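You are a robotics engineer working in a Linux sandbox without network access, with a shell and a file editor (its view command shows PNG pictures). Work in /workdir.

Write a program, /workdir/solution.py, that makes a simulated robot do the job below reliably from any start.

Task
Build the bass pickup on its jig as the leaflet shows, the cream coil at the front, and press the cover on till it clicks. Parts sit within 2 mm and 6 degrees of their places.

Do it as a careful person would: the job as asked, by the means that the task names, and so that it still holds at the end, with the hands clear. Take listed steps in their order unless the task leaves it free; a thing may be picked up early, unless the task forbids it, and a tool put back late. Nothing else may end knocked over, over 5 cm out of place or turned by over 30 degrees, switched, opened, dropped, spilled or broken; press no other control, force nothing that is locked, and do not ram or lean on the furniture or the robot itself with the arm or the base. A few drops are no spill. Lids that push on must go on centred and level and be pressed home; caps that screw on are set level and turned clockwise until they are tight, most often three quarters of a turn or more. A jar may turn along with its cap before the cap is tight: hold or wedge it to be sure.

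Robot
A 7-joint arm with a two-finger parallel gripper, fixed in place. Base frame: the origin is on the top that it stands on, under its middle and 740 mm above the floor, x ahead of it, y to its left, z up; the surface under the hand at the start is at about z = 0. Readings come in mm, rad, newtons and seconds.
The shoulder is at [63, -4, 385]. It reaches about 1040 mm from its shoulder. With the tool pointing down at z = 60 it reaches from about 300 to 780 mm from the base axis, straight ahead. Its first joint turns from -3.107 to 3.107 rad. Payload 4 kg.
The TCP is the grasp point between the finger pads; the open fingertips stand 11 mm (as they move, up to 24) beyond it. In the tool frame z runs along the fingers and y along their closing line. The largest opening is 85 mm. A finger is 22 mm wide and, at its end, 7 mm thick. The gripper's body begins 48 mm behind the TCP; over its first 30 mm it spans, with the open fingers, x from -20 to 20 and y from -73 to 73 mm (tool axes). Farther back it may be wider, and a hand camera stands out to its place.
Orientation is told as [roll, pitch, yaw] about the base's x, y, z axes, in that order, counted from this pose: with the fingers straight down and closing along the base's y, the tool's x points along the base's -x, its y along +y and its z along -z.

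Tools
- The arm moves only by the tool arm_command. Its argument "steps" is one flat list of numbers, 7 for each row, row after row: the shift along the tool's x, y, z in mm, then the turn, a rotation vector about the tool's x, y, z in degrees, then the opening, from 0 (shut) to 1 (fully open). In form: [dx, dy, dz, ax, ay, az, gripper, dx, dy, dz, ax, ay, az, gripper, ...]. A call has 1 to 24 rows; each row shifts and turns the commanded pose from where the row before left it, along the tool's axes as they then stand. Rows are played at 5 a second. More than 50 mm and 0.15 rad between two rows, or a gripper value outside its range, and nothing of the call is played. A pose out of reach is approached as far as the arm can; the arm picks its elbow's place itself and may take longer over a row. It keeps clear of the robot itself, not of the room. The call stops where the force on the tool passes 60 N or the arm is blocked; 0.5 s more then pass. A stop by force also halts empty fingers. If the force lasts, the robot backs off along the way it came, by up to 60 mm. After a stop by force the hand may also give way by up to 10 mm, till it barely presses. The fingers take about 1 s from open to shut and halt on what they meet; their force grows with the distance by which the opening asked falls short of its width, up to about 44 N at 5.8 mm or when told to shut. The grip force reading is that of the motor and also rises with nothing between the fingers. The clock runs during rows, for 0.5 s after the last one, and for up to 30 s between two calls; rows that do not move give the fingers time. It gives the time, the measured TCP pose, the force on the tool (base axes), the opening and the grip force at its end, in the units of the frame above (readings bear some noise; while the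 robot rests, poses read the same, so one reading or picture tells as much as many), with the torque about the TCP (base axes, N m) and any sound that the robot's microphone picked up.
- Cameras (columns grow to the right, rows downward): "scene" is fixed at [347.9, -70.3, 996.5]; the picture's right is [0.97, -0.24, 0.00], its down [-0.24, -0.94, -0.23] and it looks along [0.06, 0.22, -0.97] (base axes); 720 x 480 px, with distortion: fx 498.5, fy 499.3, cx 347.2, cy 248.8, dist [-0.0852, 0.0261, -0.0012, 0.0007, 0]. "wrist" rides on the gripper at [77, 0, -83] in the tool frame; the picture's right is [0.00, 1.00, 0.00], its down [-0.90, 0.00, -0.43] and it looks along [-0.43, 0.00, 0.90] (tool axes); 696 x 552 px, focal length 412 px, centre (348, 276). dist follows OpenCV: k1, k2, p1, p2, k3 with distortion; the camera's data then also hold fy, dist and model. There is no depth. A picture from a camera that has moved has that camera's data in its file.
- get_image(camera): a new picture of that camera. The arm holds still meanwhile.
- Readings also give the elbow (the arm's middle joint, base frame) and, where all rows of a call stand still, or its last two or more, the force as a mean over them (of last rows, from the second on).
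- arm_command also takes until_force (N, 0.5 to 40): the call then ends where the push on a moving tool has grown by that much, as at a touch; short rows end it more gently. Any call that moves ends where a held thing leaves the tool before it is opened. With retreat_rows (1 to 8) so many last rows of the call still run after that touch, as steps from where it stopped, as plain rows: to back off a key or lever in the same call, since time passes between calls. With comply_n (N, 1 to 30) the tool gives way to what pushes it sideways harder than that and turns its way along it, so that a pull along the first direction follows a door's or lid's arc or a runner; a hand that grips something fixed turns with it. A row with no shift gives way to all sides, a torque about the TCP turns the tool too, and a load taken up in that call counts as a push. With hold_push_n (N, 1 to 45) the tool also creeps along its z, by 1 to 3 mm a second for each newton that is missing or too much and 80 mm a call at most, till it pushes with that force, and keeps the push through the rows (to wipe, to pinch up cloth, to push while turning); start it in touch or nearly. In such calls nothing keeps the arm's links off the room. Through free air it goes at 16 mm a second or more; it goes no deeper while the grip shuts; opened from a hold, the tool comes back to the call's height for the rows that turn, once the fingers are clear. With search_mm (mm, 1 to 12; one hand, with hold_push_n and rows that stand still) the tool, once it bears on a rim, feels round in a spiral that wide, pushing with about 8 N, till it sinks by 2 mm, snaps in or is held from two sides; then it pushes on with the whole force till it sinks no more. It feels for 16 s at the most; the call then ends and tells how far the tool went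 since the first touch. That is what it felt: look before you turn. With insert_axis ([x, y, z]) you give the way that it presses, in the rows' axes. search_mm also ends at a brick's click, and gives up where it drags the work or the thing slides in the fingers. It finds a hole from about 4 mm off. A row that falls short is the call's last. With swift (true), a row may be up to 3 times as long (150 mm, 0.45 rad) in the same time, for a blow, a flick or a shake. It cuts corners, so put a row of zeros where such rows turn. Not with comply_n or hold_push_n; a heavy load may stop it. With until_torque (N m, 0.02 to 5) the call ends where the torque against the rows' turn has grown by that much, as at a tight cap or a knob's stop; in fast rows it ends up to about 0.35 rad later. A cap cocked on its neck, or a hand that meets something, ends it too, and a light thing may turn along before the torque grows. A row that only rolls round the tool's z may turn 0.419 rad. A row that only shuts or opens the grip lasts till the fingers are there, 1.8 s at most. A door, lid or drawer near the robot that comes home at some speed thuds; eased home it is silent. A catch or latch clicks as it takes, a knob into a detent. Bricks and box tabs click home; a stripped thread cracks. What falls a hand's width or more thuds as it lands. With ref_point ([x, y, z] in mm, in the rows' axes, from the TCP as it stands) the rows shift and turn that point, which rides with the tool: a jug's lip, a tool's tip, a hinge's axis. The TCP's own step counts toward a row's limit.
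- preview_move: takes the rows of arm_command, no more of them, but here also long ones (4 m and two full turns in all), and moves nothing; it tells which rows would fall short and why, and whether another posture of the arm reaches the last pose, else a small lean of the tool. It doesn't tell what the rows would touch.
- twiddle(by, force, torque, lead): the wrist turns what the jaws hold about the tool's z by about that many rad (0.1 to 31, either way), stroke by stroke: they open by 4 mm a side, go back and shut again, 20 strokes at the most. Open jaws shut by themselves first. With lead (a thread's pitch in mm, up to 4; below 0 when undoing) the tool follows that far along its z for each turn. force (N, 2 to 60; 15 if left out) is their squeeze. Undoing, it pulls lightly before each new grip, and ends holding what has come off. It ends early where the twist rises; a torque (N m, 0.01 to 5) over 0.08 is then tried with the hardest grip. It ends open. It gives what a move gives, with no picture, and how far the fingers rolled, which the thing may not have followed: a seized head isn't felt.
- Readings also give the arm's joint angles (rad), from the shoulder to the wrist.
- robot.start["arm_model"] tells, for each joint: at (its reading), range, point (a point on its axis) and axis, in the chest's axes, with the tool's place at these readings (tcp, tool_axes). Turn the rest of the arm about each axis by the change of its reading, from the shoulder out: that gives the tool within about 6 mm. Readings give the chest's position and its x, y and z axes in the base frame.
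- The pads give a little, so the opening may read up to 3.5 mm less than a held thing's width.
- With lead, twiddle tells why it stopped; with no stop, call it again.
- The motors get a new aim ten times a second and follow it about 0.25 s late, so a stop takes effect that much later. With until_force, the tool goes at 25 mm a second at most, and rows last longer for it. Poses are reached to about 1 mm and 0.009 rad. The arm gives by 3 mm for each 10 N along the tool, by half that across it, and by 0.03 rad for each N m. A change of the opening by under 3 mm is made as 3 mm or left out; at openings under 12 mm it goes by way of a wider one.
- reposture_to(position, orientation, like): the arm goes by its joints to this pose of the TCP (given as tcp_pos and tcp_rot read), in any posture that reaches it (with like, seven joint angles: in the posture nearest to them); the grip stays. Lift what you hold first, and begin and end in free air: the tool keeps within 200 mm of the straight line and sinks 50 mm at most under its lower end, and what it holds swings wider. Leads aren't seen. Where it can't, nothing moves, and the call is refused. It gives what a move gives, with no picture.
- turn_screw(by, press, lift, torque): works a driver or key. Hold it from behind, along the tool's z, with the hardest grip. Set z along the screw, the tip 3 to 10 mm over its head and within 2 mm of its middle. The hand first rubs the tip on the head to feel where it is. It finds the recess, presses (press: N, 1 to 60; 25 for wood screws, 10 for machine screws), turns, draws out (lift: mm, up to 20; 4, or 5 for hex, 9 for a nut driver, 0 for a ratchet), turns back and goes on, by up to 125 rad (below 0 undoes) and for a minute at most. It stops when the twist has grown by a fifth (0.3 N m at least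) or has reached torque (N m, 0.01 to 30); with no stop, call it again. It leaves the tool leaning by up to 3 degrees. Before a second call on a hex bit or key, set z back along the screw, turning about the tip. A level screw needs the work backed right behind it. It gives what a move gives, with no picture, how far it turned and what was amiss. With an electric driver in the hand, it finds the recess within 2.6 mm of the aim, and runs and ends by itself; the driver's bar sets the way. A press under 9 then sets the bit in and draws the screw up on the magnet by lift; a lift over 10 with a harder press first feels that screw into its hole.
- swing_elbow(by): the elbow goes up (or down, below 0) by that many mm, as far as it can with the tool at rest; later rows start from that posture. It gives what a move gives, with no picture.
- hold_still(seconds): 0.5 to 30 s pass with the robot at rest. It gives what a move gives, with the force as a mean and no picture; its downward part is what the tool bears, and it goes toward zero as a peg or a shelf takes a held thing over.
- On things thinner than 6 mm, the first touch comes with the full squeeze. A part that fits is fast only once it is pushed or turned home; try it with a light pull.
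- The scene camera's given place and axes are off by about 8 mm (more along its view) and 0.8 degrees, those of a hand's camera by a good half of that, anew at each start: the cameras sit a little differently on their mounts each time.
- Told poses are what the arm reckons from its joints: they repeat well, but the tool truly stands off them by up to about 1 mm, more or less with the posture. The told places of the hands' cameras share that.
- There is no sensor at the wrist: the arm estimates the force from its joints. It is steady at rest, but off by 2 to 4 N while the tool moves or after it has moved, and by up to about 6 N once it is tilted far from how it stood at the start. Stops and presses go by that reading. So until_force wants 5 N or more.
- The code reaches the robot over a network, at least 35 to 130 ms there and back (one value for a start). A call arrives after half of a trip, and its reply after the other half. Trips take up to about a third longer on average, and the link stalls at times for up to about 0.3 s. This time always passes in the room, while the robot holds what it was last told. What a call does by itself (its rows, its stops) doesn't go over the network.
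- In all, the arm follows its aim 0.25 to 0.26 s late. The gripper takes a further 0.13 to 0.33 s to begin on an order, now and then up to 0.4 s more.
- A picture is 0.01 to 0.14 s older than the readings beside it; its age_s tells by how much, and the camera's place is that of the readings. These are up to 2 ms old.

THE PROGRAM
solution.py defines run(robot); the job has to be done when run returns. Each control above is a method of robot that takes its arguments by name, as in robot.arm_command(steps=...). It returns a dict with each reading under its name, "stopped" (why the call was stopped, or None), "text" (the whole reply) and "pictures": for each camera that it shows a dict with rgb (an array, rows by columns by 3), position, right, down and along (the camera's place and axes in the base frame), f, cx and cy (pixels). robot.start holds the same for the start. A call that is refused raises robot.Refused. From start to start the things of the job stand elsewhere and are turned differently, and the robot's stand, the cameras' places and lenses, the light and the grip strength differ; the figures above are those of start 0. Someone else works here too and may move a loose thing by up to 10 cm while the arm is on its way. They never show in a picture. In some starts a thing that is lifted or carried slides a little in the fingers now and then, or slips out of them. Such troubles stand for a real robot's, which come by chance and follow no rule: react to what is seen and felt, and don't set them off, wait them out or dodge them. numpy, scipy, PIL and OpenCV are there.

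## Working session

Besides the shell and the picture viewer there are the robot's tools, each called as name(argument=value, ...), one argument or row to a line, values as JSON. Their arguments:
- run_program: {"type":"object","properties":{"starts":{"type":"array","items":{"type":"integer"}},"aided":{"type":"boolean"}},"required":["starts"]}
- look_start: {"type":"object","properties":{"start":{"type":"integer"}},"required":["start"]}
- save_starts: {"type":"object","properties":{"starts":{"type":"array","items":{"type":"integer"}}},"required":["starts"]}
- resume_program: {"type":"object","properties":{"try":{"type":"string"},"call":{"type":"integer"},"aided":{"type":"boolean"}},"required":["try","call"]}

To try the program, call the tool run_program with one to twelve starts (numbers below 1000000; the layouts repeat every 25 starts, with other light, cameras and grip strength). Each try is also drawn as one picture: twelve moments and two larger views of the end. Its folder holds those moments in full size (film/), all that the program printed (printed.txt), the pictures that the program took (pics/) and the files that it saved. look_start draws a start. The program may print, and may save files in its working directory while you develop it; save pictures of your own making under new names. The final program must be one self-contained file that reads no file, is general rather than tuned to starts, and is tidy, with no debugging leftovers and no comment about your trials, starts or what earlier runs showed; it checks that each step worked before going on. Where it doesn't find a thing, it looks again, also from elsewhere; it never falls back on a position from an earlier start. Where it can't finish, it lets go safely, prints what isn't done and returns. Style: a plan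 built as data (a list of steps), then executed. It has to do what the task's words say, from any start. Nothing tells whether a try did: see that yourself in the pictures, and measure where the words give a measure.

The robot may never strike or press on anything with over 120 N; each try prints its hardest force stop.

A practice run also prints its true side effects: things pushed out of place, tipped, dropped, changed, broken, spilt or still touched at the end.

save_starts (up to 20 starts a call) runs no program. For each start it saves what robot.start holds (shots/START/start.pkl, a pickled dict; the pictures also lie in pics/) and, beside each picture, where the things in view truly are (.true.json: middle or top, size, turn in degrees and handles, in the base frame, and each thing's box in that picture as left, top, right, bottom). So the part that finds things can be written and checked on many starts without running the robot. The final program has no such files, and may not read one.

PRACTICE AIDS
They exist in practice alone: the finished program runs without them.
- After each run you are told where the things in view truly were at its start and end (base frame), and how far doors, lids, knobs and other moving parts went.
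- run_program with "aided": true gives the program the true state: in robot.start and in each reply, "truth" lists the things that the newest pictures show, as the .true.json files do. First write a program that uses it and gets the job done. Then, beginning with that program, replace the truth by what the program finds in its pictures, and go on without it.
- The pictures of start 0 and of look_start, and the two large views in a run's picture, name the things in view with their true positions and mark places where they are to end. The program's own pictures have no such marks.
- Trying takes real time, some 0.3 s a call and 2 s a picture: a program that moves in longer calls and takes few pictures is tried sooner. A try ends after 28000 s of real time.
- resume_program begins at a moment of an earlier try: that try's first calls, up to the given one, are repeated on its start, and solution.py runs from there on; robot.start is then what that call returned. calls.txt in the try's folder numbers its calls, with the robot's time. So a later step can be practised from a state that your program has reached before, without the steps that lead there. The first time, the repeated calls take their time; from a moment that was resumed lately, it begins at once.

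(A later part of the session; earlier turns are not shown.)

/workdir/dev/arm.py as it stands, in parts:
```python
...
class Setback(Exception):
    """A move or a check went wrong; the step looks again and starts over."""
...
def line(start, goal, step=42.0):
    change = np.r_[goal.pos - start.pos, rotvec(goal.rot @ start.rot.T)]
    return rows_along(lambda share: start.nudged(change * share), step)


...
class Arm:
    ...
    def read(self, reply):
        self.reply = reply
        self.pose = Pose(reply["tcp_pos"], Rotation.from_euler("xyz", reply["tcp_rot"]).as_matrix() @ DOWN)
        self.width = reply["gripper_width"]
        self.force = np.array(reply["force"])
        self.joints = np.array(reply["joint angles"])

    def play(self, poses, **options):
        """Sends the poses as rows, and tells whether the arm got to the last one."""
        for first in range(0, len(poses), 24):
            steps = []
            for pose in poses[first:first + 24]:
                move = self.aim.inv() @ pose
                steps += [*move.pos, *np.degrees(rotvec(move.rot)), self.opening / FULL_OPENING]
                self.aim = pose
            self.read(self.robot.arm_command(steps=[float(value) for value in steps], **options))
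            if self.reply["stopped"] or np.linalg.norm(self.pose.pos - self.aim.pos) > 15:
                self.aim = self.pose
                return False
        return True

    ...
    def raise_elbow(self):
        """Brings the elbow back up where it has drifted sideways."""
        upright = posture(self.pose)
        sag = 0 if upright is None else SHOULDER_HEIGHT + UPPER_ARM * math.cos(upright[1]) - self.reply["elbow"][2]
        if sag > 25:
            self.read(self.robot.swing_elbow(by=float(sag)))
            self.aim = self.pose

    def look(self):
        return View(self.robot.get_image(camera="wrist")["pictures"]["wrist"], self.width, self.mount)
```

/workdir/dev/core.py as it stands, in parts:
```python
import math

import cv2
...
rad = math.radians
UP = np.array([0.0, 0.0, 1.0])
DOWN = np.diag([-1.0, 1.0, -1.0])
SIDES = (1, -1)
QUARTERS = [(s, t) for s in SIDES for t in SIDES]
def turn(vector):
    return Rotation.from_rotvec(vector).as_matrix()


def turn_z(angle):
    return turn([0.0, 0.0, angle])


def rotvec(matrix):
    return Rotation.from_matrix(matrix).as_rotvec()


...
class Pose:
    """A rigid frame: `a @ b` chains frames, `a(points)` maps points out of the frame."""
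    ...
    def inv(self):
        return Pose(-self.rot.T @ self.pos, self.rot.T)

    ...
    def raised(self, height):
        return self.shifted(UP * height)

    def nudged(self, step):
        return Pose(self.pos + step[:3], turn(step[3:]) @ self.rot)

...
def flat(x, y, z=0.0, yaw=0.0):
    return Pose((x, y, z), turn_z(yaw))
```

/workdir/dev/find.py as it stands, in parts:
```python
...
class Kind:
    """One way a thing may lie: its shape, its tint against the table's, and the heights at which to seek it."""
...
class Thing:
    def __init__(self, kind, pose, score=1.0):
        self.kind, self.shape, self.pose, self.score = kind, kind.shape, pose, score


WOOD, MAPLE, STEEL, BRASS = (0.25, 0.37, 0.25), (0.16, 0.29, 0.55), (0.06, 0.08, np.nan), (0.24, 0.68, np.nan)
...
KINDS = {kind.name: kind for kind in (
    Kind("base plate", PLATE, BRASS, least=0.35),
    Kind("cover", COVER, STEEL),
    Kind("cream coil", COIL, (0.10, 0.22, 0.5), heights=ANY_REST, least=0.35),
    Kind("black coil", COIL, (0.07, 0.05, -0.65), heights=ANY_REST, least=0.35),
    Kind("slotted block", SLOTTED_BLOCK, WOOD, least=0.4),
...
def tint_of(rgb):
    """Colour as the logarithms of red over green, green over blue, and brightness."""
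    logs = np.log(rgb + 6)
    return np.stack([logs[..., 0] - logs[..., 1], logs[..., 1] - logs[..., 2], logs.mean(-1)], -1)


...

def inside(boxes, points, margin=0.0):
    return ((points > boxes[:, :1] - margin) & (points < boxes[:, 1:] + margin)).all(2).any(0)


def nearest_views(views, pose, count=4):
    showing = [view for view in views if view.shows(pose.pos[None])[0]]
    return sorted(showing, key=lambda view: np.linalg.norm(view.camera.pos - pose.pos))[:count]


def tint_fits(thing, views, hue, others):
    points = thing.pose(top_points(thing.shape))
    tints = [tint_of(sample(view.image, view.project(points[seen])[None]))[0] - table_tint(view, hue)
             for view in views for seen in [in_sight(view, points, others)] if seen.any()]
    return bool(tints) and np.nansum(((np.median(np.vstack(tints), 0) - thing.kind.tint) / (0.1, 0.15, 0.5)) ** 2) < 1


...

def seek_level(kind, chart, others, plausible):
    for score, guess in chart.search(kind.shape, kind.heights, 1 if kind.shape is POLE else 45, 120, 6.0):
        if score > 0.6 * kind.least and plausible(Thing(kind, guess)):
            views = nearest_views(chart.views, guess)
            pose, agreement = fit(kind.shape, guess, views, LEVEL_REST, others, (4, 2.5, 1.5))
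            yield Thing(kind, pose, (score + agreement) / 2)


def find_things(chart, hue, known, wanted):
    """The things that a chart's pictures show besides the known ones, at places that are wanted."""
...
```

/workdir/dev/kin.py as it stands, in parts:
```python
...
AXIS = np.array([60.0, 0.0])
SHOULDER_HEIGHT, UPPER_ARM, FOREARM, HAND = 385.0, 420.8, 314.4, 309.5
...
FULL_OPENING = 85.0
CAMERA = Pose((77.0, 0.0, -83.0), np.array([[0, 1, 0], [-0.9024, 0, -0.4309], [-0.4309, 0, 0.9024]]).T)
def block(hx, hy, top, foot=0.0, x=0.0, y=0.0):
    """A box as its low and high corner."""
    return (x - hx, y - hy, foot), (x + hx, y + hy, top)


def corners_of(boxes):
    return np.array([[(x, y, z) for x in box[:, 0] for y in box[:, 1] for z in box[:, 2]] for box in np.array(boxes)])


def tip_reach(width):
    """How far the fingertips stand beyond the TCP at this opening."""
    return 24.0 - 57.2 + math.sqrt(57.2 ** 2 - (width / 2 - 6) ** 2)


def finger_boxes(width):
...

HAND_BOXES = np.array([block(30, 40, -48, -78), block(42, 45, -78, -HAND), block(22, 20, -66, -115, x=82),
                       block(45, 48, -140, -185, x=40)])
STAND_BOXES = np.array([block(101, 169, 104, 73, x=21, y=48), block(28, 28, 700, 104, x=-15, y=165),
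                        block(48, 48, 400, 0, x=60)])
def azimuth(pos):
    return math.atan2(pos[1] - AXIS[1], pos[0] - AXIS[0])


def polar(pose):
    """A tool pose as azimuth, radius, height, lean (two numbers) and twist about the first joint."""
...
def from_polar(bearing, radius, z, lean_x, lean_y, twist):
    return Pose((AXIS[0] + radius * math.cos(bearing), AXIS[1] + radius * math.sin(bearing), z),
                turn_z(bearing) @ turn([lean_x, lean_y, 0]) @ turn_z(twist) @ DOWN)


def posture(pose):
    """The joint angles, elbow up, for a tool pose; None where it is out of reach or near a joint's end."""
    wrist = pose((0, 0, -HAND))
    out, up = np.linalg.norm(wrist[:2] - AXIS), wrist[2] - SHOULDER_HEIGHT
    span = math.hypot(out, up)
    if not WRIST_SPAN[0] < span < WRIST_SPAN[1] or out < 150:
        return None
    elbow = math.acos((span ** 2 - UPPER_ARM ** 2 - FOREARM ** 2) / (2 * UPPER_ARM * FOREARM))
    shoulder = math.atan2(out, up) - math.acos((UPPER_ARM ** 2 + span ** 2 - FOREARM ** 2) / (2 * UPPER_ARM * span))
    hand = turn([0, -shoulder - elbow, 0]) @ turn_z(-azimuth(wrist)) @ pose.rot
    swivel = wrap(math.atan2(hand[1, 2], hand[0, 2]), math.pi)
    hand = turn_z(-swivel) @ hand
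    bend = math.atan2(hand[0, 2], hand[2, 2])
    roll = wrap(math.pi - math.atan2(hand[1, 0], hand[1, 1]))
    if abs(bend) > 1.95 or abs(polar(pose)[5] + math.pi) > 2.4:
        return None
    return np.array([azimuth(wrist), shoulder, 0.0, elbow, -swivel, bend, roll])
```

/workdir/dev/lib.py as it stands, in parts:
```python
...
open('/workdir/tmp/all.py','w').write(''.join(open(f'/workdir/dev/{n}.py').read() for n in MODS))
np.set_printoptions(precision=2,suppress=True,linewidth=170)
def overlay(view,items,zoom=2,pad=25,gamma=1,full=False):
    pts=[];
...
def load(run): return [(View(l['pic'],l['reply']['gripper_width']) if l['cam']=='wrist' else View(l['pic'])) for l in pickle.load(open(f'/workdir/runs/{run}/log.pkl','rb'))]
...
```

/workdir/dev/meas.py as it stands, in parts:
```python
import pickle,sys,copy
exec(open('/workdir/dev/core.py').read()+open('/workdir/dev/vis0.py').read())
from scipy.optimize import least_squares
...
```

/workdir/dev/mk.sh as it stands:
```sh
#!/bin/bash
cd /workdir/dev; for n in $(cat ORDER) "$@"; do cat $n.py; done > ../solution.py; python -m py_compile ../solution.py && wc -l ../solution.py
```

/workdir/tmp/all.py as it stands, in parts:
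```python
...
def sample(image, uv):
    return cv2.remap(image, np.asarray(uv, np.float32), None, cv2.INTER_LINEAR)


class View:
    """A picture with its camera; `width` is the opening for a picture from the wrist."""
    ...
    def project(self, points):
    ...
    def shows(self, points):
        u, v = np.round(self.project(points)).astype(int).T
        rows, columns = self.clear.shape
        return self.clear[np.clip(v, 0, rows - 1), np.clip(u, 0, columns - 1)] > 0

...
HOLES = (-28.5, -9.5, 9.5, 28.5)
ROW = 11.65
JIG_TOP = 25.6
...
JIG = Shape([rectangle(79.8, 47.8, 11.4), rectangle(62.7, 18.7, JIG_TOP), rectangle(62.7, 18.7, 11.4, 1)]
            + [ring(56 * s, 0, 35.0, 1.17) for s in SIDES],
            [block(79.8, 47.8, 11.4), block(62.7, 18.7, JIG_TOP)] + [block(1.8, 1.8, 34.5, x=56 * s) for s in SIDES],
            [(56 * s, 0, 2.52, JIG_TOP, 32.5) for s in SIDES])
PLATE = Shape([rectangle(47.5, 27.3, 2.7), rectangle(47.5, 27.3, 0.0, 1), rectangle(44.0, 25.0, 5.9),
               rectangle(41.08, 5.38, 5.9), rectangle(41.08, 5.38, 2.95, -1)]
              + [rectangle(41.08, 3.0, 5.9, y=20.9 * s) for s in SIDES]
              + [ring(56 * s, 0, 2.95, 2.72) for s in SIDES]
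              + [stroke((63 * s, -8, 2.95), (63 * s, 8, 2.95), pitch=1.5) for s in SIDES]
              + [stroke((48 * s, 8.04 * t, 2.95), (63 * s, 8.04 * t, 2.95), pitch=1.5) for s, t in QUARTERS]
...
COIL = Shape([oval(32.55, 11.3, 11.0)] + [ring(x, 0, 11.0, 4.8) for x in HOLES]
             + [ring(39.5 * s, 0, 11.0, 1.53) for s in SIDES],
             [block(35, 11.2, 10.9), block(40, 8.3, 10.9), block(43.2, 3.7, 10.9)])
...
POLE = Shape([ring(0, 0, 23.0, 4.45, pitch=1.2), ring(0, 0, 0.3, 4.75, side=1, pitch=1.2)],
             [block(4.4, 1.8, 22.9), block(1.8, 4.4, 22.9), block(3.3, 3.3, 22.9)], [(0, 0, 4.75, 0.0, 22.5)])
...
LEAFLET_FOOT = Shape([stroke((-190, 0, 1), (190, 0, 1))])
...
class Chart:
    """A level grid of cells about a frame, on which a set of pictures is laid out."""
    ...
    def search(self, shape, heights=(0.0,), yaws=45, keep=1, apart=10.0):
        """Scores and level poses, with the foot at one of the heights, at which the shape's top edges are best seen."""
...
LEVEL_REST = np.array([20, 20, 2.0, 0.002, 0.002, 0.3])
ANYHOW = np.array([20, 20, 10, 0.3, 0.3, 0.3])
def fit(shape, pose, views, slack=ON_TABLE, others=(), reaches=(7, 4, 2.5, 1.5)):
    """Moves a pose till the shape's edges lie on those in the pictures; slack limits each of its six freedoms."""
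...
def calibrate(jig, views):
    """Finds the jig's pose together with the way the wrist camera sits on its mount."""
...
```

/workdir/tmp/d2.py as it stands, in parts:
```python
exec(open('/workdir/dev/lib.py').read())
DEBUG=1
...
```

```bash
cd /workdir && sed -i '/if DEBUG/d' dev/find.py && python - <<'E'
s=open('/workdir/dev/kin.py').read()
s=s.replace("    if abs(bend) > 1.95 or abs(polar(pose)[5] + math.pi) > 2.4:\n        return None\n    return np.array([azimuth(wrist), shoulder, 0.0, elbow, -swivel, bend, roll])",
"    return np.array([azimuth(wrist), shoulder, 0.0, elbow, -swivel, bend, roll]) if abs(bend) < 1.95 else None")
s=s.replace('''def tip_reach''','''def skin_of(boxes, pitch):
    """Points on the faces of boxes, at most a pitch apart."""
    points = []
    for low, high in np.array(boxes, float):
        grid = np.stack(np.meshgrid(*(np.linspace(a, b, math.ceil(abs(b - a) / pitch) + 1) for a, b in zip(low, high))), -1)
        points.append(grid[((grid == low) | (grid == high)).any(-1)])
    return np.vstack(points)


def inside(boxes, points, margin=0.0):
    return ((points > boxes[:, :1] - margin) & (points < boxes[:, 1:] + margin)).all(2).any(0)


def tip_reach''')
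s=s.replace('''HAND_BOXES = np.array([block(30, 40, -48, -78), block(42, 45, -78, -HAND), block(22, 20, -66, -115, x=82),
                       block(45, 48, -140, -185, x=40)])
''','''@functools.lru_cache(None)
def finger_skin(width, opening):
    """Points round the space that the ends of the fingers sweep as they shut from an opening to a width."""
    half, sweep, tip = width / 2, (opening - width) / 4, tip_reach(width)
    return skin_of([box for side in SIDES for box in (
        block(11, 3.5 + sweep, tip, tip - 38, y=side * (half + 3.5 + sweep)),
        block(7.5, 3, tip - 4, tip - 38, y=side * (opening / 2 + 10)))], 3.0)


@functools.lru_cache(None)
def hand_skin(opening):
    """Points round the hand behind its fingers: linkage, body, wrist and camera."""
    return skin_of([block(20, 38 + 0.41 * opening, -25, -78), block(32, 40, -52, -78), block(42, 45, -78, -HAND),
                    block(20, 20, -66, -115, x=80), block(45, 48, -140, -185, x=40)], 16.0)


''')
open('/workdir/dev/kin.py','w').write(s)
f=open('/workdir/dev/find.py').read()
a=f.index('def inside'); b=f.index('def nearest_views')
f=f[:a]+f[b:]
f=f.replace("        self.kind, self.shape, self.pose, self.score = kind, kind.shape, pose, score\n","        self.kind, self.shape, self.pose, self.score = kind, kind.shape, pose, score\n        self.failed_grasps = []\n")
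f=f.replace('''def seek_level(kind, chart, others, plausible):
    for score, guess in chart.search(kind.shape, kind.heights,''','''def seek_level(kind, chart, others, plausible, heights=None):
    for score, guess in chart.search(kind.shape, heights or kind.heights,''')
f+='''

def find_again(thing, view, hue, others):
    """The thing as a close picture shows it at or near the place where it was, or None."""
    def plausible(seen):
        return np.linalg.norm(seen.pose.pos - thing.pose.pos) < 12 and tint_fits(seen, [view], hue, others)

    seen = [Thing(thing.kind, *fit(thing.shape, thing.pose, [view], ANYHOW if thing.shape is PLATE else LEVEL_REST, others))]
    if thing.shape is not PLATE:
        chart = Chart([view], flat(*thing.pose.pos[:2]), 66, 66, 0.8)
        seen = list(seek_level(thing.kind, chart, others, plausible, (thing.pose.pos[2],)))
    trace('again', thing.kind.name, [(round(s.score, 2), pp(s.pose), plausible(s)) for s in sorted(seen, key=lambda s: -s.score)[:2]])  #dbg
    return max((one for one in seen if one.score > thing.kind.least and plausible(one)), key=lambda one: one.score, default=None)
'''
open('/workdir/dev/find.py','w').write(f)
s=open('/workdir/dev/core.py').read()
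s=s.replace("import math\n","import functools\nimport itertools\nimport math\nfrom collections import namedtuple\n")
s+='''
import pickle, time  #dbg
LOG = []  #dbg
def trace(*a):  #dbg
    with open('trace.txt', 'a') as f: print(*a, file=f)  #dbg
def pp(p): return '(%.2f %.2f %.2f | %.2f %.2f %.2f)' % (*p.pos, *np.degrees(Rotation.from_matrix(p.rot).as_euler('xyz')))  #dbg
np.set_printoptions(precision=2, suppress=True, linewidth=200)  #dbg
'''
open('/workdir/dev/core.py','w').write(s)
s=open('/workdir/dev/arm.py').read()
s=s.replace('''            if self.reply["stopped"] or np''','''            self.calls = getattr(self, 'calls', 0) + 1  #dbg
            if self.reply["stopped"] or 'sound' in self.reply["text"] or np.linalg.norm(self.pose.pos - self.aim.pos) > 6: trace('   !', self.reply['time'], self.reply['stopped'], self.pose.pos - self.aim.pos, [l for l in self.reply['text'].split('\\n') if not l.split(':')[0] in self.reply])  #dbg
            if self.reply["stopped"] or np''')
s=s.replace('''        return View(self.robot.get_image(camera="wrist")["pictures"]["wrist"], self.width, self.mount)''','''        reply = self.robot.get_image(camera="wrist")
        LOG.append(dict(cam='wrist', jpg=None, pic={k: v for k, v in reply['pictures']['wrist'].items()}, reply={k: v for k, v in self.reply.items() if k != 'pictures'}, truth=reply.get('truth'), mount=(self.mount.pos, self.mount.rot)))  #dbg
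        trace('  pic', len(LOG) - 1, 't', self.reply['time'])  #dbg
        return View(reply["pictures"]["wrist"], self.width, self.mount)''')
open('/workdir/dev/arm.py','w').write(s)
s=open('/workdir/dev/lib.py').read()
s=s.replace("np.set_printoptions(precision=2,suppress=True,linewidth=170)","np.set_printoptions(precision=2,suppress=True,linewidth=170)\ndef trace(*a): print(*a)")
s+='''
def views(run):
    run=glob.glob(f'/workdir/runs/{run}*')[0]
    L=pickle.load(open(run+'/log.pkl','rb'))
    return [View(l['pic'],l['reply']['gripper_width'],Pose(*L[-1]['mount'])) for l in L],L
'''
open('/workdir/dev/lib.py','w').write(s)
E
cat > dev/bench.py <<'E'


# ---------------------------------------------------------------- the bench

LEAFLET_TOP, LEAFLET_SLOPE = 270.0, rad(55)
STATION_LEFT, STATION_RIGHT, NEIGHBOUR_LEAFLET = -300.0, 400.0, 172.0
OVER_ALL = 305.0
GAZE = np.array([-math.sin(rad(18)), 0.0, math.cos(rad(18))])


class Bench:
    """What is known of the room: the jig (its y points away from its front), the leaflet behind it, the other things."""

    def __init__(self):
        self.jig = None
        self.leaflet = None
        self.hue = None
        self.loose = []
        self.built = []

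    @property
    def things(self):
        return self.built + self.loose

    def besides(self, thing):
        return [other for other in self.things if other is not thing]

    def on_station(self, points, margin=0.0):
        """Which points lie in the free room of this station: before the sloping leaflets and short of the bench's end."""
        points = np.atleast_2d(points)
        u, v, z = self.jig.inv()(points).T
        slope = np.where(z < LEAFLET_TOP, np.maximum(z, 0) / math.tan(LEAFLET_SLOPE), np.inf) - margin
        return (self.leaflet.inv()(points)[:, 1] < slope) & (u < STATION_RIGHT - margin) \
            & ((u > STATION_LEFT + margin) | (v < NEIGHBOUR_LEAFLET + slope))

    def hits(self, points, margin, ignored=None):
        """The things that come within a margin of the points."""
        low = points[points[:, 2] < 70]
        return [thing for thing in self.besides(ignored)
                if len(low) and np.abs(low - thing.pose.pos).max(1).min() < 110
                and inside(thing.shape.boxes, thing.pose.inv()(low), margin).any()]

    def passes(self, tool, opening, floor):
        """Whether the arm reaches the pose with its hand above a floor and clear of the room."""
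        if posture(tool) is None:
            return False
        hand = tool(hand_skin(round(opening)))
        points = np.vstack([hand, tool(corners_of(finger_boxes(opening)[[0, 4]]).reshape(-1, 3))])
        if self.leaflet is None:
            return points[:, 2].min() > LEAFLET_TOP and not inside(STAND_BOXES, points, 8).any()
        return hand[:, 2].min() > floor and self.on_station(points, 4).all() and not inside(STAND_BOXES, points, 6).any()

    def allows(self, tool, opening, floor=10.0):
        """The same for a pose to work at, where the last joint must also be well short of its end."""
        return abs(polar(tool)[5] + math.pi) < 2.3 and self.passes(tool, opening, floor)

    def viewpoint(self, target, distance, twist=-math.pi, lean=0.0):
        """A tool pose from which the wrist camera sees the target, as near as can be to this twist and outward lean."""
        options = [(abs(more_lean) + 0.25 * abs(more_twist) + 0.1 * farther, more_lean, more_twist, farther)
                   for more_lean in range(-48, 61, 12) for more_twist in range(-120, 121, 30) for farther in (0, 40, 90)]
        for _, more_lean, more_twist, farther in sorted(options):
            rot = from_polar(azimuth(target), 1, 0, 0, -lean - rad(more_lean), twist + rad(more_twist)).rot
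            tool = Pose(target - rot @ (CAMERA.pos + GAZE * (distance + farther)), rot)
            if tool.pos[2] > 85 and np.linalg.norm(tool.pos[:2] - AXIS) > 200 and self.allows(tool, FULL_OPENING, 70):
                return tool
        return None

    def route(self, start, goal, last_joint, opening, height):
        """Rows from one pose to another: up, across with the TCP at a height or over it, and down."""
        for level in (height, height + 50, height + 120, max(height, OVER_ALL)):
            first, last = (pose.raised(max(0.0, level - pose.pos[2])) for pose in (start, goal))
            for bow in (0.0, 0.5, 1.0):
                rows = sweep(first, last, last_joint, bow)
                if all(self.passes(pose, opening, 56) for pose in rows):
                    return line(start, first) + rows + line(last, goal)
        return None
E
cat > dev/grasp.py <<'E'


# ---------------------------------------------------------------- choosing a grasp

Grip = namedtuple("Grip", "tip width cost yaw pitches skews final rights",
                  defaults=(0, (0, 8, -8, 16, -16, 24, -24, 32, -32, 40, -40, 48, -48), (0,), True, None))
Grip.__doc__ = """A way to hold a thing, in the thing's frame.

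tip: the middle of the fingertips. yaw: the closing line's turn from y. pitches: how far the hand may lean about that
line. skews: how far it may come turned, to let the closing fingers swing the thing round. final: firm enough to fit
the thing with. rights: the kind and frame that the thing gets when it is stood up. Angles are in degrees.
"""
Grasp = namedtuple("Grasp", "tool held kind width opening direct")
SKEWS = (0, 14, -14, 26, -26, 38, -38)


def across(width, tip, offsets, cost=0.0, **more):
    return [Grip((x, 0, tip), width, cost + 0.12 * abs(x), **more) for x in offsets]


ALONG = (0, 8, -8, 16, -16, 24, -24)
GRIPS = {
    "base plate": across(54.7, -3.0, ALONG) + across(54.7, 0.2, ALONG, 1) + across(50, 3.4, ALONG, 9, final=False)
    + [Grip((39.5 * s, 0, 8), 25.9, 8, skews=SKEWS[:3], final=False) for s in SIDES]
    + [Grip((39.5 * s, ROW * t, 8), 2.6, 10, yaw, final=False) for s, t in QUARTERS for yaw in range(40, 141, 10)],
    "bar": across(10, 4.5, ALONG, skews=SKEWS),
    "spacer": across(4.9, 5.8, ALONG, skews=SKEWS),
    "cream coil": across(22.6, 2.5, ALONG, skews=SKEWS) + across(22.6, 7.0, ALONG, 3),
    "black coil": across(22.6, 7.7, ALONG) + across(22.6, 2.0, ALONG, skews=SKEWS, final=False),
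    "pole piece": [Grip((0, 0, tip), 9.5, cost, yaw) for tip, cost in ((13.5, 0), (17, 4)) for yaw in range(0, 180, 10)],
    "lying pole piece": [Grip((6.0 * s, 0, 0.6), 9.5, 0, pitches=(55 * s, 45 * s, 35 * s), final=False,
                              rights=("pole piece", Pose((-11.5 * s, 0, 4.75), turn([0, s * math.pi / 2, 0]))))
                         for s in SIDES] + across(9.5, 1.0, (0, 6, -6), 20, skews=SKEWS, final=False),
    "cover": across(54.6, 7.0, ALONG, skews=SKEWS[:5]) + across(54.6, 16.0, ALONG, 5)
    + [Grip((44.6 * s, 0, 10), 4.2, 10, 90, skews=SKEWS[:5], final=False) for s in SIDES],
}


def tool_on(grip, pitch, flip):
    """The tool's pose in the thing's frame; when the hand leans, the lower corner of its fingertips keeps the height."""
    rot = turn_z(rad(grip.yaw)) @ turn([0, rad(pitch), 0]) @ turn_z(flip) @ DOWN
    corner = min(7.0, abs(pitch) / 4)
    anchor = (-math.copysign(corner, rot[2, 0]), 0, tip_reach(grip.width))
    return Pose(grip.tip - rot @ anchor + UP * (11 - corner) * math.sin(rad(abs(pitch))), rot)


def backed_off(tool, distance):
    return tool @ Pose((0, 0, -distance))


def lifted(tool):
    """The two poses by which a grasped thing leaves its place: straight up, then back along the fingers."""
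    return [tool.raised(28), backed_off(tool.raised(28), 30)]


def grasp_options(thing):
    """All grasps of a thing that its grips allow, the most promising first, each with the room to keep round it."""
    options = []
    for grip in GRIPS.get(thing.kind.name, ()):
        for pitch, skew, flip in itertools.product(grip.pitches, grip.skews, (0, math.pi)):
            tool = thing.pose @ flat(*grip.tip[:2], 0, rad(skew)) @ flat(-grip.tip[0], -grip.tip[1]) @ tool_on(grip, pitch, flip)
            direct = grip.final and not skew and abs(pitch) <= 16
            cost = grip.cost + 12 * (not direct) + 0.2 * abs(skew) + abs(polar(tool)[5] + math.pi) \
                + (0 if grip.rights else 0.2 * abs(pitch) + 4 * tool.tilt)
            name, frame = grip.rights or (thing.kind.name, Pose())
            held = tool_on(grip, pitch, flip).inv() @ frame
            span = grip.width / math.cos(rad(skew)) + 22 * abs(math.tan(rad(skew)))
            for gap, margin, more_cost in ((6.0, 4.0, 0), (3.5, 2.0, 2), (2.0, 0.7, 7)):
                opening = max(12.5, round(span + 2 * gap))
                if opening <= FULL_OPENING:
                    options.append((cost + more_cost, margin, skew, Grasp(tool, held, KINDS[name], grip.width, opening, direct)))
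    return sorted(options, key=lambda option: option[0])


def choose_grasp(bench, thing):
    """The best free grasp and no blockers; or else None and the parts that stand in the way of a good one."""
    blockers = []
    for _, margin, skew, grasp in grasp_options(thing):
        tool = grasp.tool
        fingers = tool(finger_skin(grasp.width, grasp.opening))
        if fingers[:, 2].min() < bench.jig.pos[2] - 1.0 or any(
                np.linalg.norm(move.pos) < 6 and np.linalg.norm(rotvec(move.rot)) < 0.12
                for move in (tool.inv() @ failed for failed in thing.failed_grasps)):
            continue
        if not all(bench.allows(pose, grasp.opening) for pose in [tool, backed_off(tool, 55)] + lifted(tool)):
            continue
        hit = bench.hits(fingers, margin, thing) + bench.hits(tool(hand_skin(round(grasp.opening))), 8, thing)
        if skew:
            hit += bench.hits((tool @ grasp.held)(skin_of(thing.shape.boxes, 4.0)) + UP, 0.5, thing)
        if not hit:
            return (grasp, []) if grasp.direct or not blockers else (None, blockers)
        if grasp.direct and not blockers and all(other.kind.name in GRIPS and other in bench.loose for other in hit):
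            blockers = hit
    return None, blockers


def burdens(bench, thing):
    """The parts that lie on a thing or stand in it."""
    def rests_on(other):
        points = thing.pose.inv()(other.pose(skin_of(other.shape.boxes, 3.0)))
        above = points[points[:, 2] > thing.shape.boxes[0, 1, 2] + 1] * (1, 1, 0) + (0, 0, 0.5)
        return inside(thing.shape.boxes, above).any()
    return [other for other in bench.loose if other is not thing and other.kind.name in GRIPS and rests_on(other)]


def free_place(bench, kind, held, width, near):
    """A level pose on the table, with room round it and in easy reach, where the held thing can be set down."""
    spots = [bench.jig((u, v, 0)) for u in range(-200, 301, 20) for v in range(-200, 161, 20)]
    outline = skin_of(kind.shape.boxes, 6.0) * (1, 1, 0.1)
    for room in (34, 22, 12):
        for spot in sorted(spots, key=lambda spot: np.linalg.norm(spot - near)):
            if not 400 < np.linalg.norm(spot[:2] - AXIS) < 620:
                continue
            for yaw in (0, 180, 30, -30, 150, -150, 60, -60, 120, -120, 90, -90):
                pose = flat(*spot, azimuth(spot) + rad(yaw))
                tool = pose @ held.inv()
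                if not bench.on_station(pose(outline), 50).all() or bench.hits(pose(outline), room):
                    continue
                if abs(polar(tool)[5] + math.pi) < 1.6 and all(bench.allows(one, width + 12) for one in [tool] + lifted(tool)) \
                        and not bench.hits(tool(np.vstack([finger_skin(width, width + 12), hand_skin(round(width) + 12)])), 6):
                    return pose
    return None
E
cat > dev/job.py <<'E'


# ---------------------------------------------------------------- the job

Step = namedtuple("Step", "text part base seat entry let_go push")
Step.__doc__ = """One part to fit: its seat in the frame of the part it goes on, the height over the seat at which it
first meets that part, the height at which the fingers must let go, and the force that presses it home."""

PLAN = [
    Step("base plate onto the jig's pins", "base plate", "jig", flat(0, 0, JIG_TOP), 9.5, 0, 10),
    Step("ceramic bar into the middle channel", "bar", "base plate", flat(0, 0, 3), 3, 0, 10),
    Step("spacer into the front channel", "spacer", "base plate", flat(0, -20.9, 3), 3, 0, 8),
    Step("spacer into the back channel", "spacer", "base plate", flat(0, 20.9, 3), 3, 0, 8),
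    Step("cream coil onto the front posts", "cream coil", "base plate", flat(0, -ROW, 13), 6, 0, 12),
    Step("black coil onto the back posts", "black coil", "base plate", flat(0, ROW, 13), 6, 3.4, 12),
    *(Step(f"pole piece into hole {k + 1} of the {coil}", "pole piece", coil, flat(x, 0, -10), 21, 10.5, 12)
      for coil in ("cream coil", "black coil") for k, x in enumerate(HOLES)),
    Step("cover on till it clicks", "cover", "base plate", flat(0, 0, 3), 23, 0, 35),
]

CARRY = 58.0
IN_HAND = np.array([2.0, 0.3, 1.5, 0.006, 0.06, 0.008])
SETTLED = np.array([0.7, 0.7, 0.5, 0.002, 0.002, 0.008])
NUDGES = [(0, 0)] * 3 + [(r * math.cos(a), r * math.sin(a)) for r, n in ((0.45, 4), (0.85, 8)) for a in np.arange(n) * 2 * math.pi / n]


def facing(pose, frame):
    """Of a pose and its half turn, the one that points the way of the frame."""
    return pose if pose.rot[:, 0] @ frame.rot[:, 0] > 0 else pose @ flat(0, 0, 0, math.pi)


class Builder:
    def __init__(self, robot):
        self.robot = robot
        self.arm = Arm(robot)
        self.bench = Bench()
        self.held = None
        self.empty_spots = []

    # ---- getting about

    def travel(self, goal):
        arm = self.arm
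        hanging = tip_reach(arm.width) if self.held is None else 42.0
        height = OVER_ALL if self.bench.leaflet is None else CARRY + hanging
        rows = self.bench.route(arm.aim, goal, arm.joints[6], max(arm.opening, arm.width), height)
        if rows is None:
            raise Setback("no free way for the arm")
        if not arm.play(rows + [goal]):
            raise Setback("the arm was stopped on its way")
        arm.raise_elbow()

    def view_of(self, target, distance, twist=-180, lean=0):
        """A list with a picture of the target, or an empty one if the camera cannot get there."""
        tool = self.bench.viewpoint(target, distance, rad(twist), rad(lean))
        try:
            if tool is not None:
                self.travel(tool)
                return [self.arm.look()]
        except Setback as setback:
            trace('view_of', setback)  #dbg
            pass
        return []

    # ---- looking round

    def find_jig(self):
        """Finds the jig from high up: where the scene camera suggests it, and failing that all round the arm."""
        scene = View(self.robot.get_image(camera="scene")["pictures"]["scene"])
        guesses = [pose.pos for _, pose in Chart([scene], flat(200, 0), 700, 850, 2.5).search(JIG, keep=2, apart=60)]
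        guesses += [from_polar(rad(bearing), 500, 0, 0, 0, 0).pos for bearing in range(-120, 121, 30)]
        for guess in guesses:
            views = self.view_of(guess, 410)
            for score, jig in Chart(views, flat(*guess[:2]), 260, 260, 1.5).search(JIG, yaws=60):
                if score > 0.6:
                    return jig, views
        raise Setback("the jig is not in sight")

    def learn_bench(self):
        """Finds the jig, its front and the leaflet, calibrates the wrist camera on the jig, and lists the parts."""
        bench = self.bench
        jig, views = self.find_jig()
        jig = fit(JIG, jig, views)[0]
        if print_on(views[0], jig, 1) > print_on(views[0], jig, -1):
            jig = jig @ flat(0, 0, 0, math.pi)
        views += self.view_of(jig((0, 150, 0)), 410)
        ground = jig(np.mgrid[-250:300:10, -150:170:10, 0:1].reshape(3, -1).T)
        bench.hue = np.median(tint_of(sample(views[0].image, views[0].project(ground[views[0].shows(ground)])[None]))[0], 0)[:2]
        feet = Chart(views, flat(*jig((30, 215, 0))[:2], 0, jig.yaw), 200, 70, 1.5).search(LEAFLET_FOOT, yaws=120)
        if not feet:
            raise Setback("the leaflet is not in sight")
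        bench.jig, bench.leaflet = jig, facing(feet[0][1], jig)
        for twist, lean in ((-270, 0), (-225, 22), (-180, 0), (-135, -15), (-90, 0)):
            views += self.view_of(jig((0, 0, 20)), 190, twist, lean)
        wide = self.survey_views()
        jig, self.arm.mount, score = calibrate(jig, [view for view in views + wide if view.shows(jig.pos[None])[0]])
        trace('jig', pp(jig), score, 'mount', pp(self.arm.mount), 'leaflet', pp(jig.inv() @ bench.leaflet), print_on(views[0], jig, 1), print_on(views[0], jig, -1))  #dbg
        if score < 0.5:
            raise Setback("the pictures of the jig do not agree")
        for view in wide:
            view.camera = view.told @ self.arm.mount
        bench.jig = flat(*jig.pos, jig.yaw)
        bench.built = [Thing(Kind("jig", JIG, WOOD), jig)]
        self.take_stock(wide)

    def survey_views(self, shift=0.0):
        rows = (-165, -15, 135)
        return [view for k, u in enumerate((-220, -70, 80, 230)) for v in rows[::1 if k % 2 else -1]
                for view in self.view_of(self.bench.jig((u + shift, v + shift / 2, 0)), 290)]

    def take_stock(self, views, centre=None, radius=np.inf):
        """Lists the loose things anew: all of them, or those within a radius of a centre."""
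        bench = self.bench
        frame = flat(*(bench.jig((0, -30, 0)) if centre is None else centre)[:2], 0, bench.jig.yaw)

        def wanted(pos):
            return np.linalg.norm((pos - frame.pos)[:2]) < radius and bench.on_station(pos * (1, 1, 0), 3)[0] \
                and bench.jig.inv()(pos)[0] > STATION_LEFT - 40 and all(np.linalg.norm(pos - spot) > 4 for spot in self.empty_spots)

        bench.loose = [thing for thing in bench.loose if not wanted(thing.pose.pos)]
        chart = Chart(views, frame, min(400, radius + 60), min(270, radius + 60), 1.5)
        bench.loose += find_things(chart, bench.hue, bench.things, wanted)
        for t in bench.loose: trace('   stock', t.kind.name, '%.2f' % t.score, pp(t.pose))  #dbg

    def look_round(self, centre):
        views = [view for s, t in ((1, 1), (1, -1), (-1, -1), (-1, 1)) for view in self.view_of(centre + (60 * s, 60 * t, 0), 260)]
        self.take_stock(views, centre, 150)

    # ---- handling

    def pick(self, thing, depth=0):
        """Takes a loose thing up, first setting aside the parts that are in the way."""
        arm, bench = self.arm, self.bench
        arm.grip(FULL_OPENING)
        looked = False
        for _ in range(6):
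            grasp, blockers = choose_grasp(bench, thing)
            blockers = burdens(bench, thing) or blockers
            if blockers and depth < 2:
                trace('blocked by', blockers[0].kind.name)  #dbg
                self.pick(blockers[0], depth + 1)
                self.set_aside()
                looked = False
            elif grasp is None:
                thing.failed_grasps.clear()
                raise Setback(f"no way to grasp the {thing.kind.name}")
            elif looked and np.linalg.norm(backed_off(grasp.tool, 55).pos - arm.aim.pos) < 30:
                return self.take(thing, grasp)
            else:
                self.travel(backed_off(grasp.tool, 55))
                self.confirm(thing)
                looked = True
        raise Setback(f"the way to the {thing.kind.name} does not come free")

    def confirm(self, thing):
        seen = find_again(thing, self.arm.look(), self.bench.hue, self.bench.besides(thing))
        if seen is None:
            self.bench.loose.remove(thing)
            self.look_round(thing.pose.pos)
            raise Setback(f"the {thing.kind.name} is not where it was")
        thing.pose = facing(seen.pose, thing.pose)

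    def take(self, thing, grasp):
        arm = self.arm
        trace('take', thing.kind.name, 'tool', pp(grasp.tool @ Pose(rot=DOWN)), 'held', pp(grasp.held), grasp.width, grasp.opening, grasp.direct, polar(grasp.tool))  #dbg
        arm.grip(grasp.opening)
        self.travel(backed_off(grasp.tool, 55))
        arm.play(line(arm.aim, backed_off(grasp.tool, 30)) + [backed_off(grasp.tool, 30)])
        goal = grasp.tool.shifted(arm.aim.pos - arm.pose.pos)
        arrived = arm.play(line(arm.aim, goal, 4.0) + [goal], until_force=9)
        trace('  at', arm.pose.pos - grasp.tool.pos, arm.force, arm.width)  #dbg
        if np.linalg.norm(arm.pose.pos - grasp.tool.pos) < 2.5:
            arm.grip(0)
            trace('  shut', arm.pose.pos - grasp.tool.pos, arm.force, arm.width, arm.reply['grasp_force'])  #dbg
            if max(0.5, grasp.width - 5.5) < arm.width < grasp.width + 3:
                self.bench.loose.remove(thing)
                self.held = Thing(grasp.kind, arm.pose.inv() @ grasp.tool @ grasp.held)
                self.grasp = grasp
                up, away = lifted(arm.aim)
                if not arm.play(line(arm.aim, up, 7.0) + line(up, away, 15.0)):
                    raise Setback(f"the {thing.kind.name} did not come up")
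                return
            arm.grip(grasp.opening)
        thing.failed_grasps.append(grasp.tool)
        arm.play(line(arm.aim, backed_off(arm.aim, 55), 15.0))
        raise Setback(f"the fingers missed the {thing.kind.name}")

    def measure_held(self, view):
        """Corrects where the held thing sits in the fingers."""
        held = self.held
        pose, score = fit(held.shape, view.tool @ held.pose, [view], IN_HAND, (), (12, 7, 4, 2.5, 1.5))
        trace('  held', pp(held.pose.inv() @ view.tool.inv() @ pose), '%.2f' % score)  #dbg
        held.pose = view.tool.inv() @ pose
        return score

    def let_go(self, spare):
        arm = self.arm
        thing = Thing(self.held.kind, arm.pose @ self.held.pose)
        self.held = None
        arm.grip(self.grasp.width + spare)
        arm.play(line(arm.aim, arm.aim.raised(12), 4.0) + line(arm.aim.raised(12), backed_off(arm.aim.raised(12), 40), 20.0))
        return thing

    def set_aside(self):
        """Puts the held thing down, level, on a free part of the table."""
        arm, held = self.arm, self.held
        self.measure_held(arm.look())
        place = free_place(self.bench, held.kind, held.pose, self.grasp.width, arm.pose.pos * (1, 1, 0))
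        if place is None:
            raise Setback("no free place on the table")
        trace('aside', pp(place))  #dbg
        tool = place @ held.pose.inv()
        self.travel(tool.raised(12))
        arm.play(line(arm.aim, tool.raised(-2.5), 1.5), until_force=5)
        trace('  down', arm.pose.pos - tool.pos, arm.force)  #dbg
        thing = self.let_go(10)
        thing.pose = flat(*thing.pose.pos[:2], place.pos[2], thing.pose.yaw)
        self.bench.loose.append(thing)
        arm.grip(FULL_OPENING)
        return thing

    # ---- fitting

    def base_of(self, step):
        return next(thing for thing in self.bench.built if thing.kind.name == step.base)

    def tool_for(self, seat):
        """The tool pose that puts the held part on its seat, the better way round."""
        held = self.held
        if held.shape is POLE:
            seat = seat @ flat(0, 0, 0, (held.pose.inv() @ Pose(rot=DOWN)).yaw * -1)
        tools = [seat @ flat(0, 0, 0, yaw) @ held.pose.inv() for yaw in (0, math.pi)]
        return min(tools, key=lambda tool: abs(polar(tool)[5] + math.pi))

    def aim_at(self, step):
        """Hovers over the seat and measures both the held part and what it goes on, in one picture."""
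        arm, base = self.arm, self.base_of(step)
        self.travel(self.tool_for(base.pose @ step.seat).raised(step.entry + 6))
        view = arm.look()
        self.measure_held(view)
        in_view = Thing(self.held.kind, view.tool @ self.held.pose)
        pose, score = fit(base.shape, base.pose, [view], SETTLED, self.bench.besides(base) + [in_view], (4, 2.5, 1.5))
        trace('  base', pp(base.pose.inv() @ pose), '%.2f' % score)  #dbg
        return self.tool_for(pose @ step.seat)

    def insert(self, step, tool):
        """Lowers the held part with a light force; where it meets an edge, lifts it and tries a little to the side."""
        arm = self.arm
        floor = max(step.let_go, 0.0)
        height, errors = step.entry + 1.5, []
        for level in (4.5, 3.0):
            arm.play([tool.raised(step.entry + level)] * 2)
            errors.append(np.r_[arm.aim.pos - arm.pose.pos, rotvec(arm.aim.rot @ arm.pose.rot.T)])
        aim = tool.nudged(np.mean(errors, 0))
        trace('  bias', np.mean(errors, 0)[:3], np.degrees(np.mean(errors, 0)[3:]))  #dbg
        for nudge in NUDGES:
            shifted = aim.shifted(self.bench.jig.rot @ (*nudge, 0))
            arm.play([shifted.raised(height)] * 2)
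            e0 = tool.inv() @ arm.pose  #dbg
            f0 = arm.force  #dbg
            arm.play(line(arm.aim, shifted.raised(floor - (1.5 if floor == 0 else 0)), 1.5), until_force=6)
            height = arm.pose.pos[2] - tool.pos[2]
            trace('  peck', np.round(nudge, 2), 'from', e0.pos, 'to', pp(tool.inv() @ arm.pose), 'F', arm.force - f0, arm.reply['stopped'])  #dbg
            if height < floor + 1.2:
                return True
            height += 2.0
        return False

    def do_step(self, step):
        arm, bench = self.arm, self.bench
        trace('STEP', step.text)  #dbg
        parts = [thing for thing in bench.loose if thing.kind.part == step.part]
        thing = min(parts, key=lambda thing: np.linalg.norm(thing.pose.pos - bench.jig.pos))
        for _ in range(4):
            self.pick(thing)
            if self.grasp.direct:
                break
            thing = self.set_aside()
        ok = self.insert(step, self.aim_at(step))
        if step.part == 'cover':
            for k in range(6):
                arm.play([arm.aim.raised(-2)] * 2)
                trace('  push', arm.pose.pos, arm.force, arm.reply['text'][-100:])
        thing = self.let_go(4.5)
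        base = self.base_of(step)
        seat = base.pose @ step.seat
        arm.grip(FULL_OPENING)
        view = arm.look()
        pose, score = fit(thing.shape, seat, [view], np.array([1, 1, 1, .02, .02, .02]), bench.built)
        trace('  seated', pp(seat.inv() @ pose), '%.2f' % score)  #dbg
        thing.pose = pose if thing.shape in (PLATE, COIL) else seat
        bench.built.append(thing)


def print_on(view, jig, side):
    """How much print shows on the strip of the jig's board on one side of its block."""
    points = jig(np.mgrid[30:42:1.0, -48:48:0.7, 11.4:12].reshape(3, 12, -1).T[..., [1, 0, 2]] * (1, side, 1))
    return np.abs(np.diff(tint_of(sample(view.image, view.project(points)))[..., 2], axis=0)).mean()


def run(robot):
    builder = Builder(robot)
    try:
        builder.learn_bench()
        for step in PLAN:
            builder.do_step(step)
    except Exception:
        import traceback
        trace(traceback.format_exc())
    pickle.dump(LOG, open('log.pkl', 'wb'))
E
echo core kin vis0 shapes vis1 fit find arm bench grasp job > dev/ORDER; dev/mk.sh
```

```text
1229 ../solution.py
```

run_program(
  starts=[7],
  aided=true,
)

```text
start 7: the program ran to its end; ended at 706 s after 487 calls; force stops 0; side effects: none; picture: runs/011_start7/film.png
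truly, at the start (base frame, mm): pickup base plate middle [481.0, 100.0, 10.0], turned -145.0 degrees; maple spacer middle [148.0, 286.0, 14.0], turned 0.0 degrees; cream coil middle [484.0, 394.0, 6.0], turned 0.0 degrees; maple spacer middle [148.0, 354.0, 14.0], turned 0.0 degrees; black coil middle [393.0, 343.0, 6.0], turned -111.0 degrees; pole piece middle [378.0, 156.0, 12.0], turned 157.0 degrees; pole piece middle [324.0, 293.0, 12.0], turned -98.0 degrees; pole piece middle [275.0, 381.0, 12.0], turned -31.0 degrees; pole piece middle [203.0, 387.0, 12.0], turned 54.0 degrees; pole piece middle [259.0, 328.0, 12.0], turned -103.0 degrees; pole piece middle [310.0, 393.0, 12.0], turned -63.0 degrees; pickup cover middle [512.0, 309.0, 12.0], turned 10.0 degrees; plate block middle [495.0, 180.0, 8.0], turned 0.0 degrees; leaflet middle [369.0, 549.0, 133.0], turned -5.0 degrees
truly, at the end (base frame, mm): pickup base plate middle [320.0, 230.0, 36.0], turned -180.0 degrees; ceramic bar middle [318.0, 230.0, 36.0], turned 0.0 degrees; cream coil middle [321.0, 219.0, 46.0], turned 0.0 degrees; maple spacer middle [320.0, 251.0, 34.0], turned 0.0 degrees; black coil middle [321.0, 242.0, 46.0], turned 180.0 degrees; pole piece middle [311.0, 219.0, 41.0], turned 123.0 degrees; pole piece middle [292.0, 219.0, 41.0], turned 169.0 degrees; pole piece middle [311.0, 242.0, 41.0], turned -175.0 degrees; pole piece middle [349.0, 219.0, 41.0], turned -94.0 degrees; pole piece middle [349.0, 242.0, 41.0], turned 146.0 degrees; pole piece middle [330.0, 242.0, 41.0], turned -11.0 degrees; pole piece middle [330.0, 219.0, 41.0], turned -171.0 degrees; pole piece middle [292.0, 242.0, 41.0], turned -124.0 degrees; pickup cover middle [321.0, 230.0, 42.0], turned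 0.0 degrees; plate block middle [495.0, 180.0, 8.0], turned 0.0 degrees; pole block middle [144.0, 200.0, 8.0], turned 0.0 degrees
```

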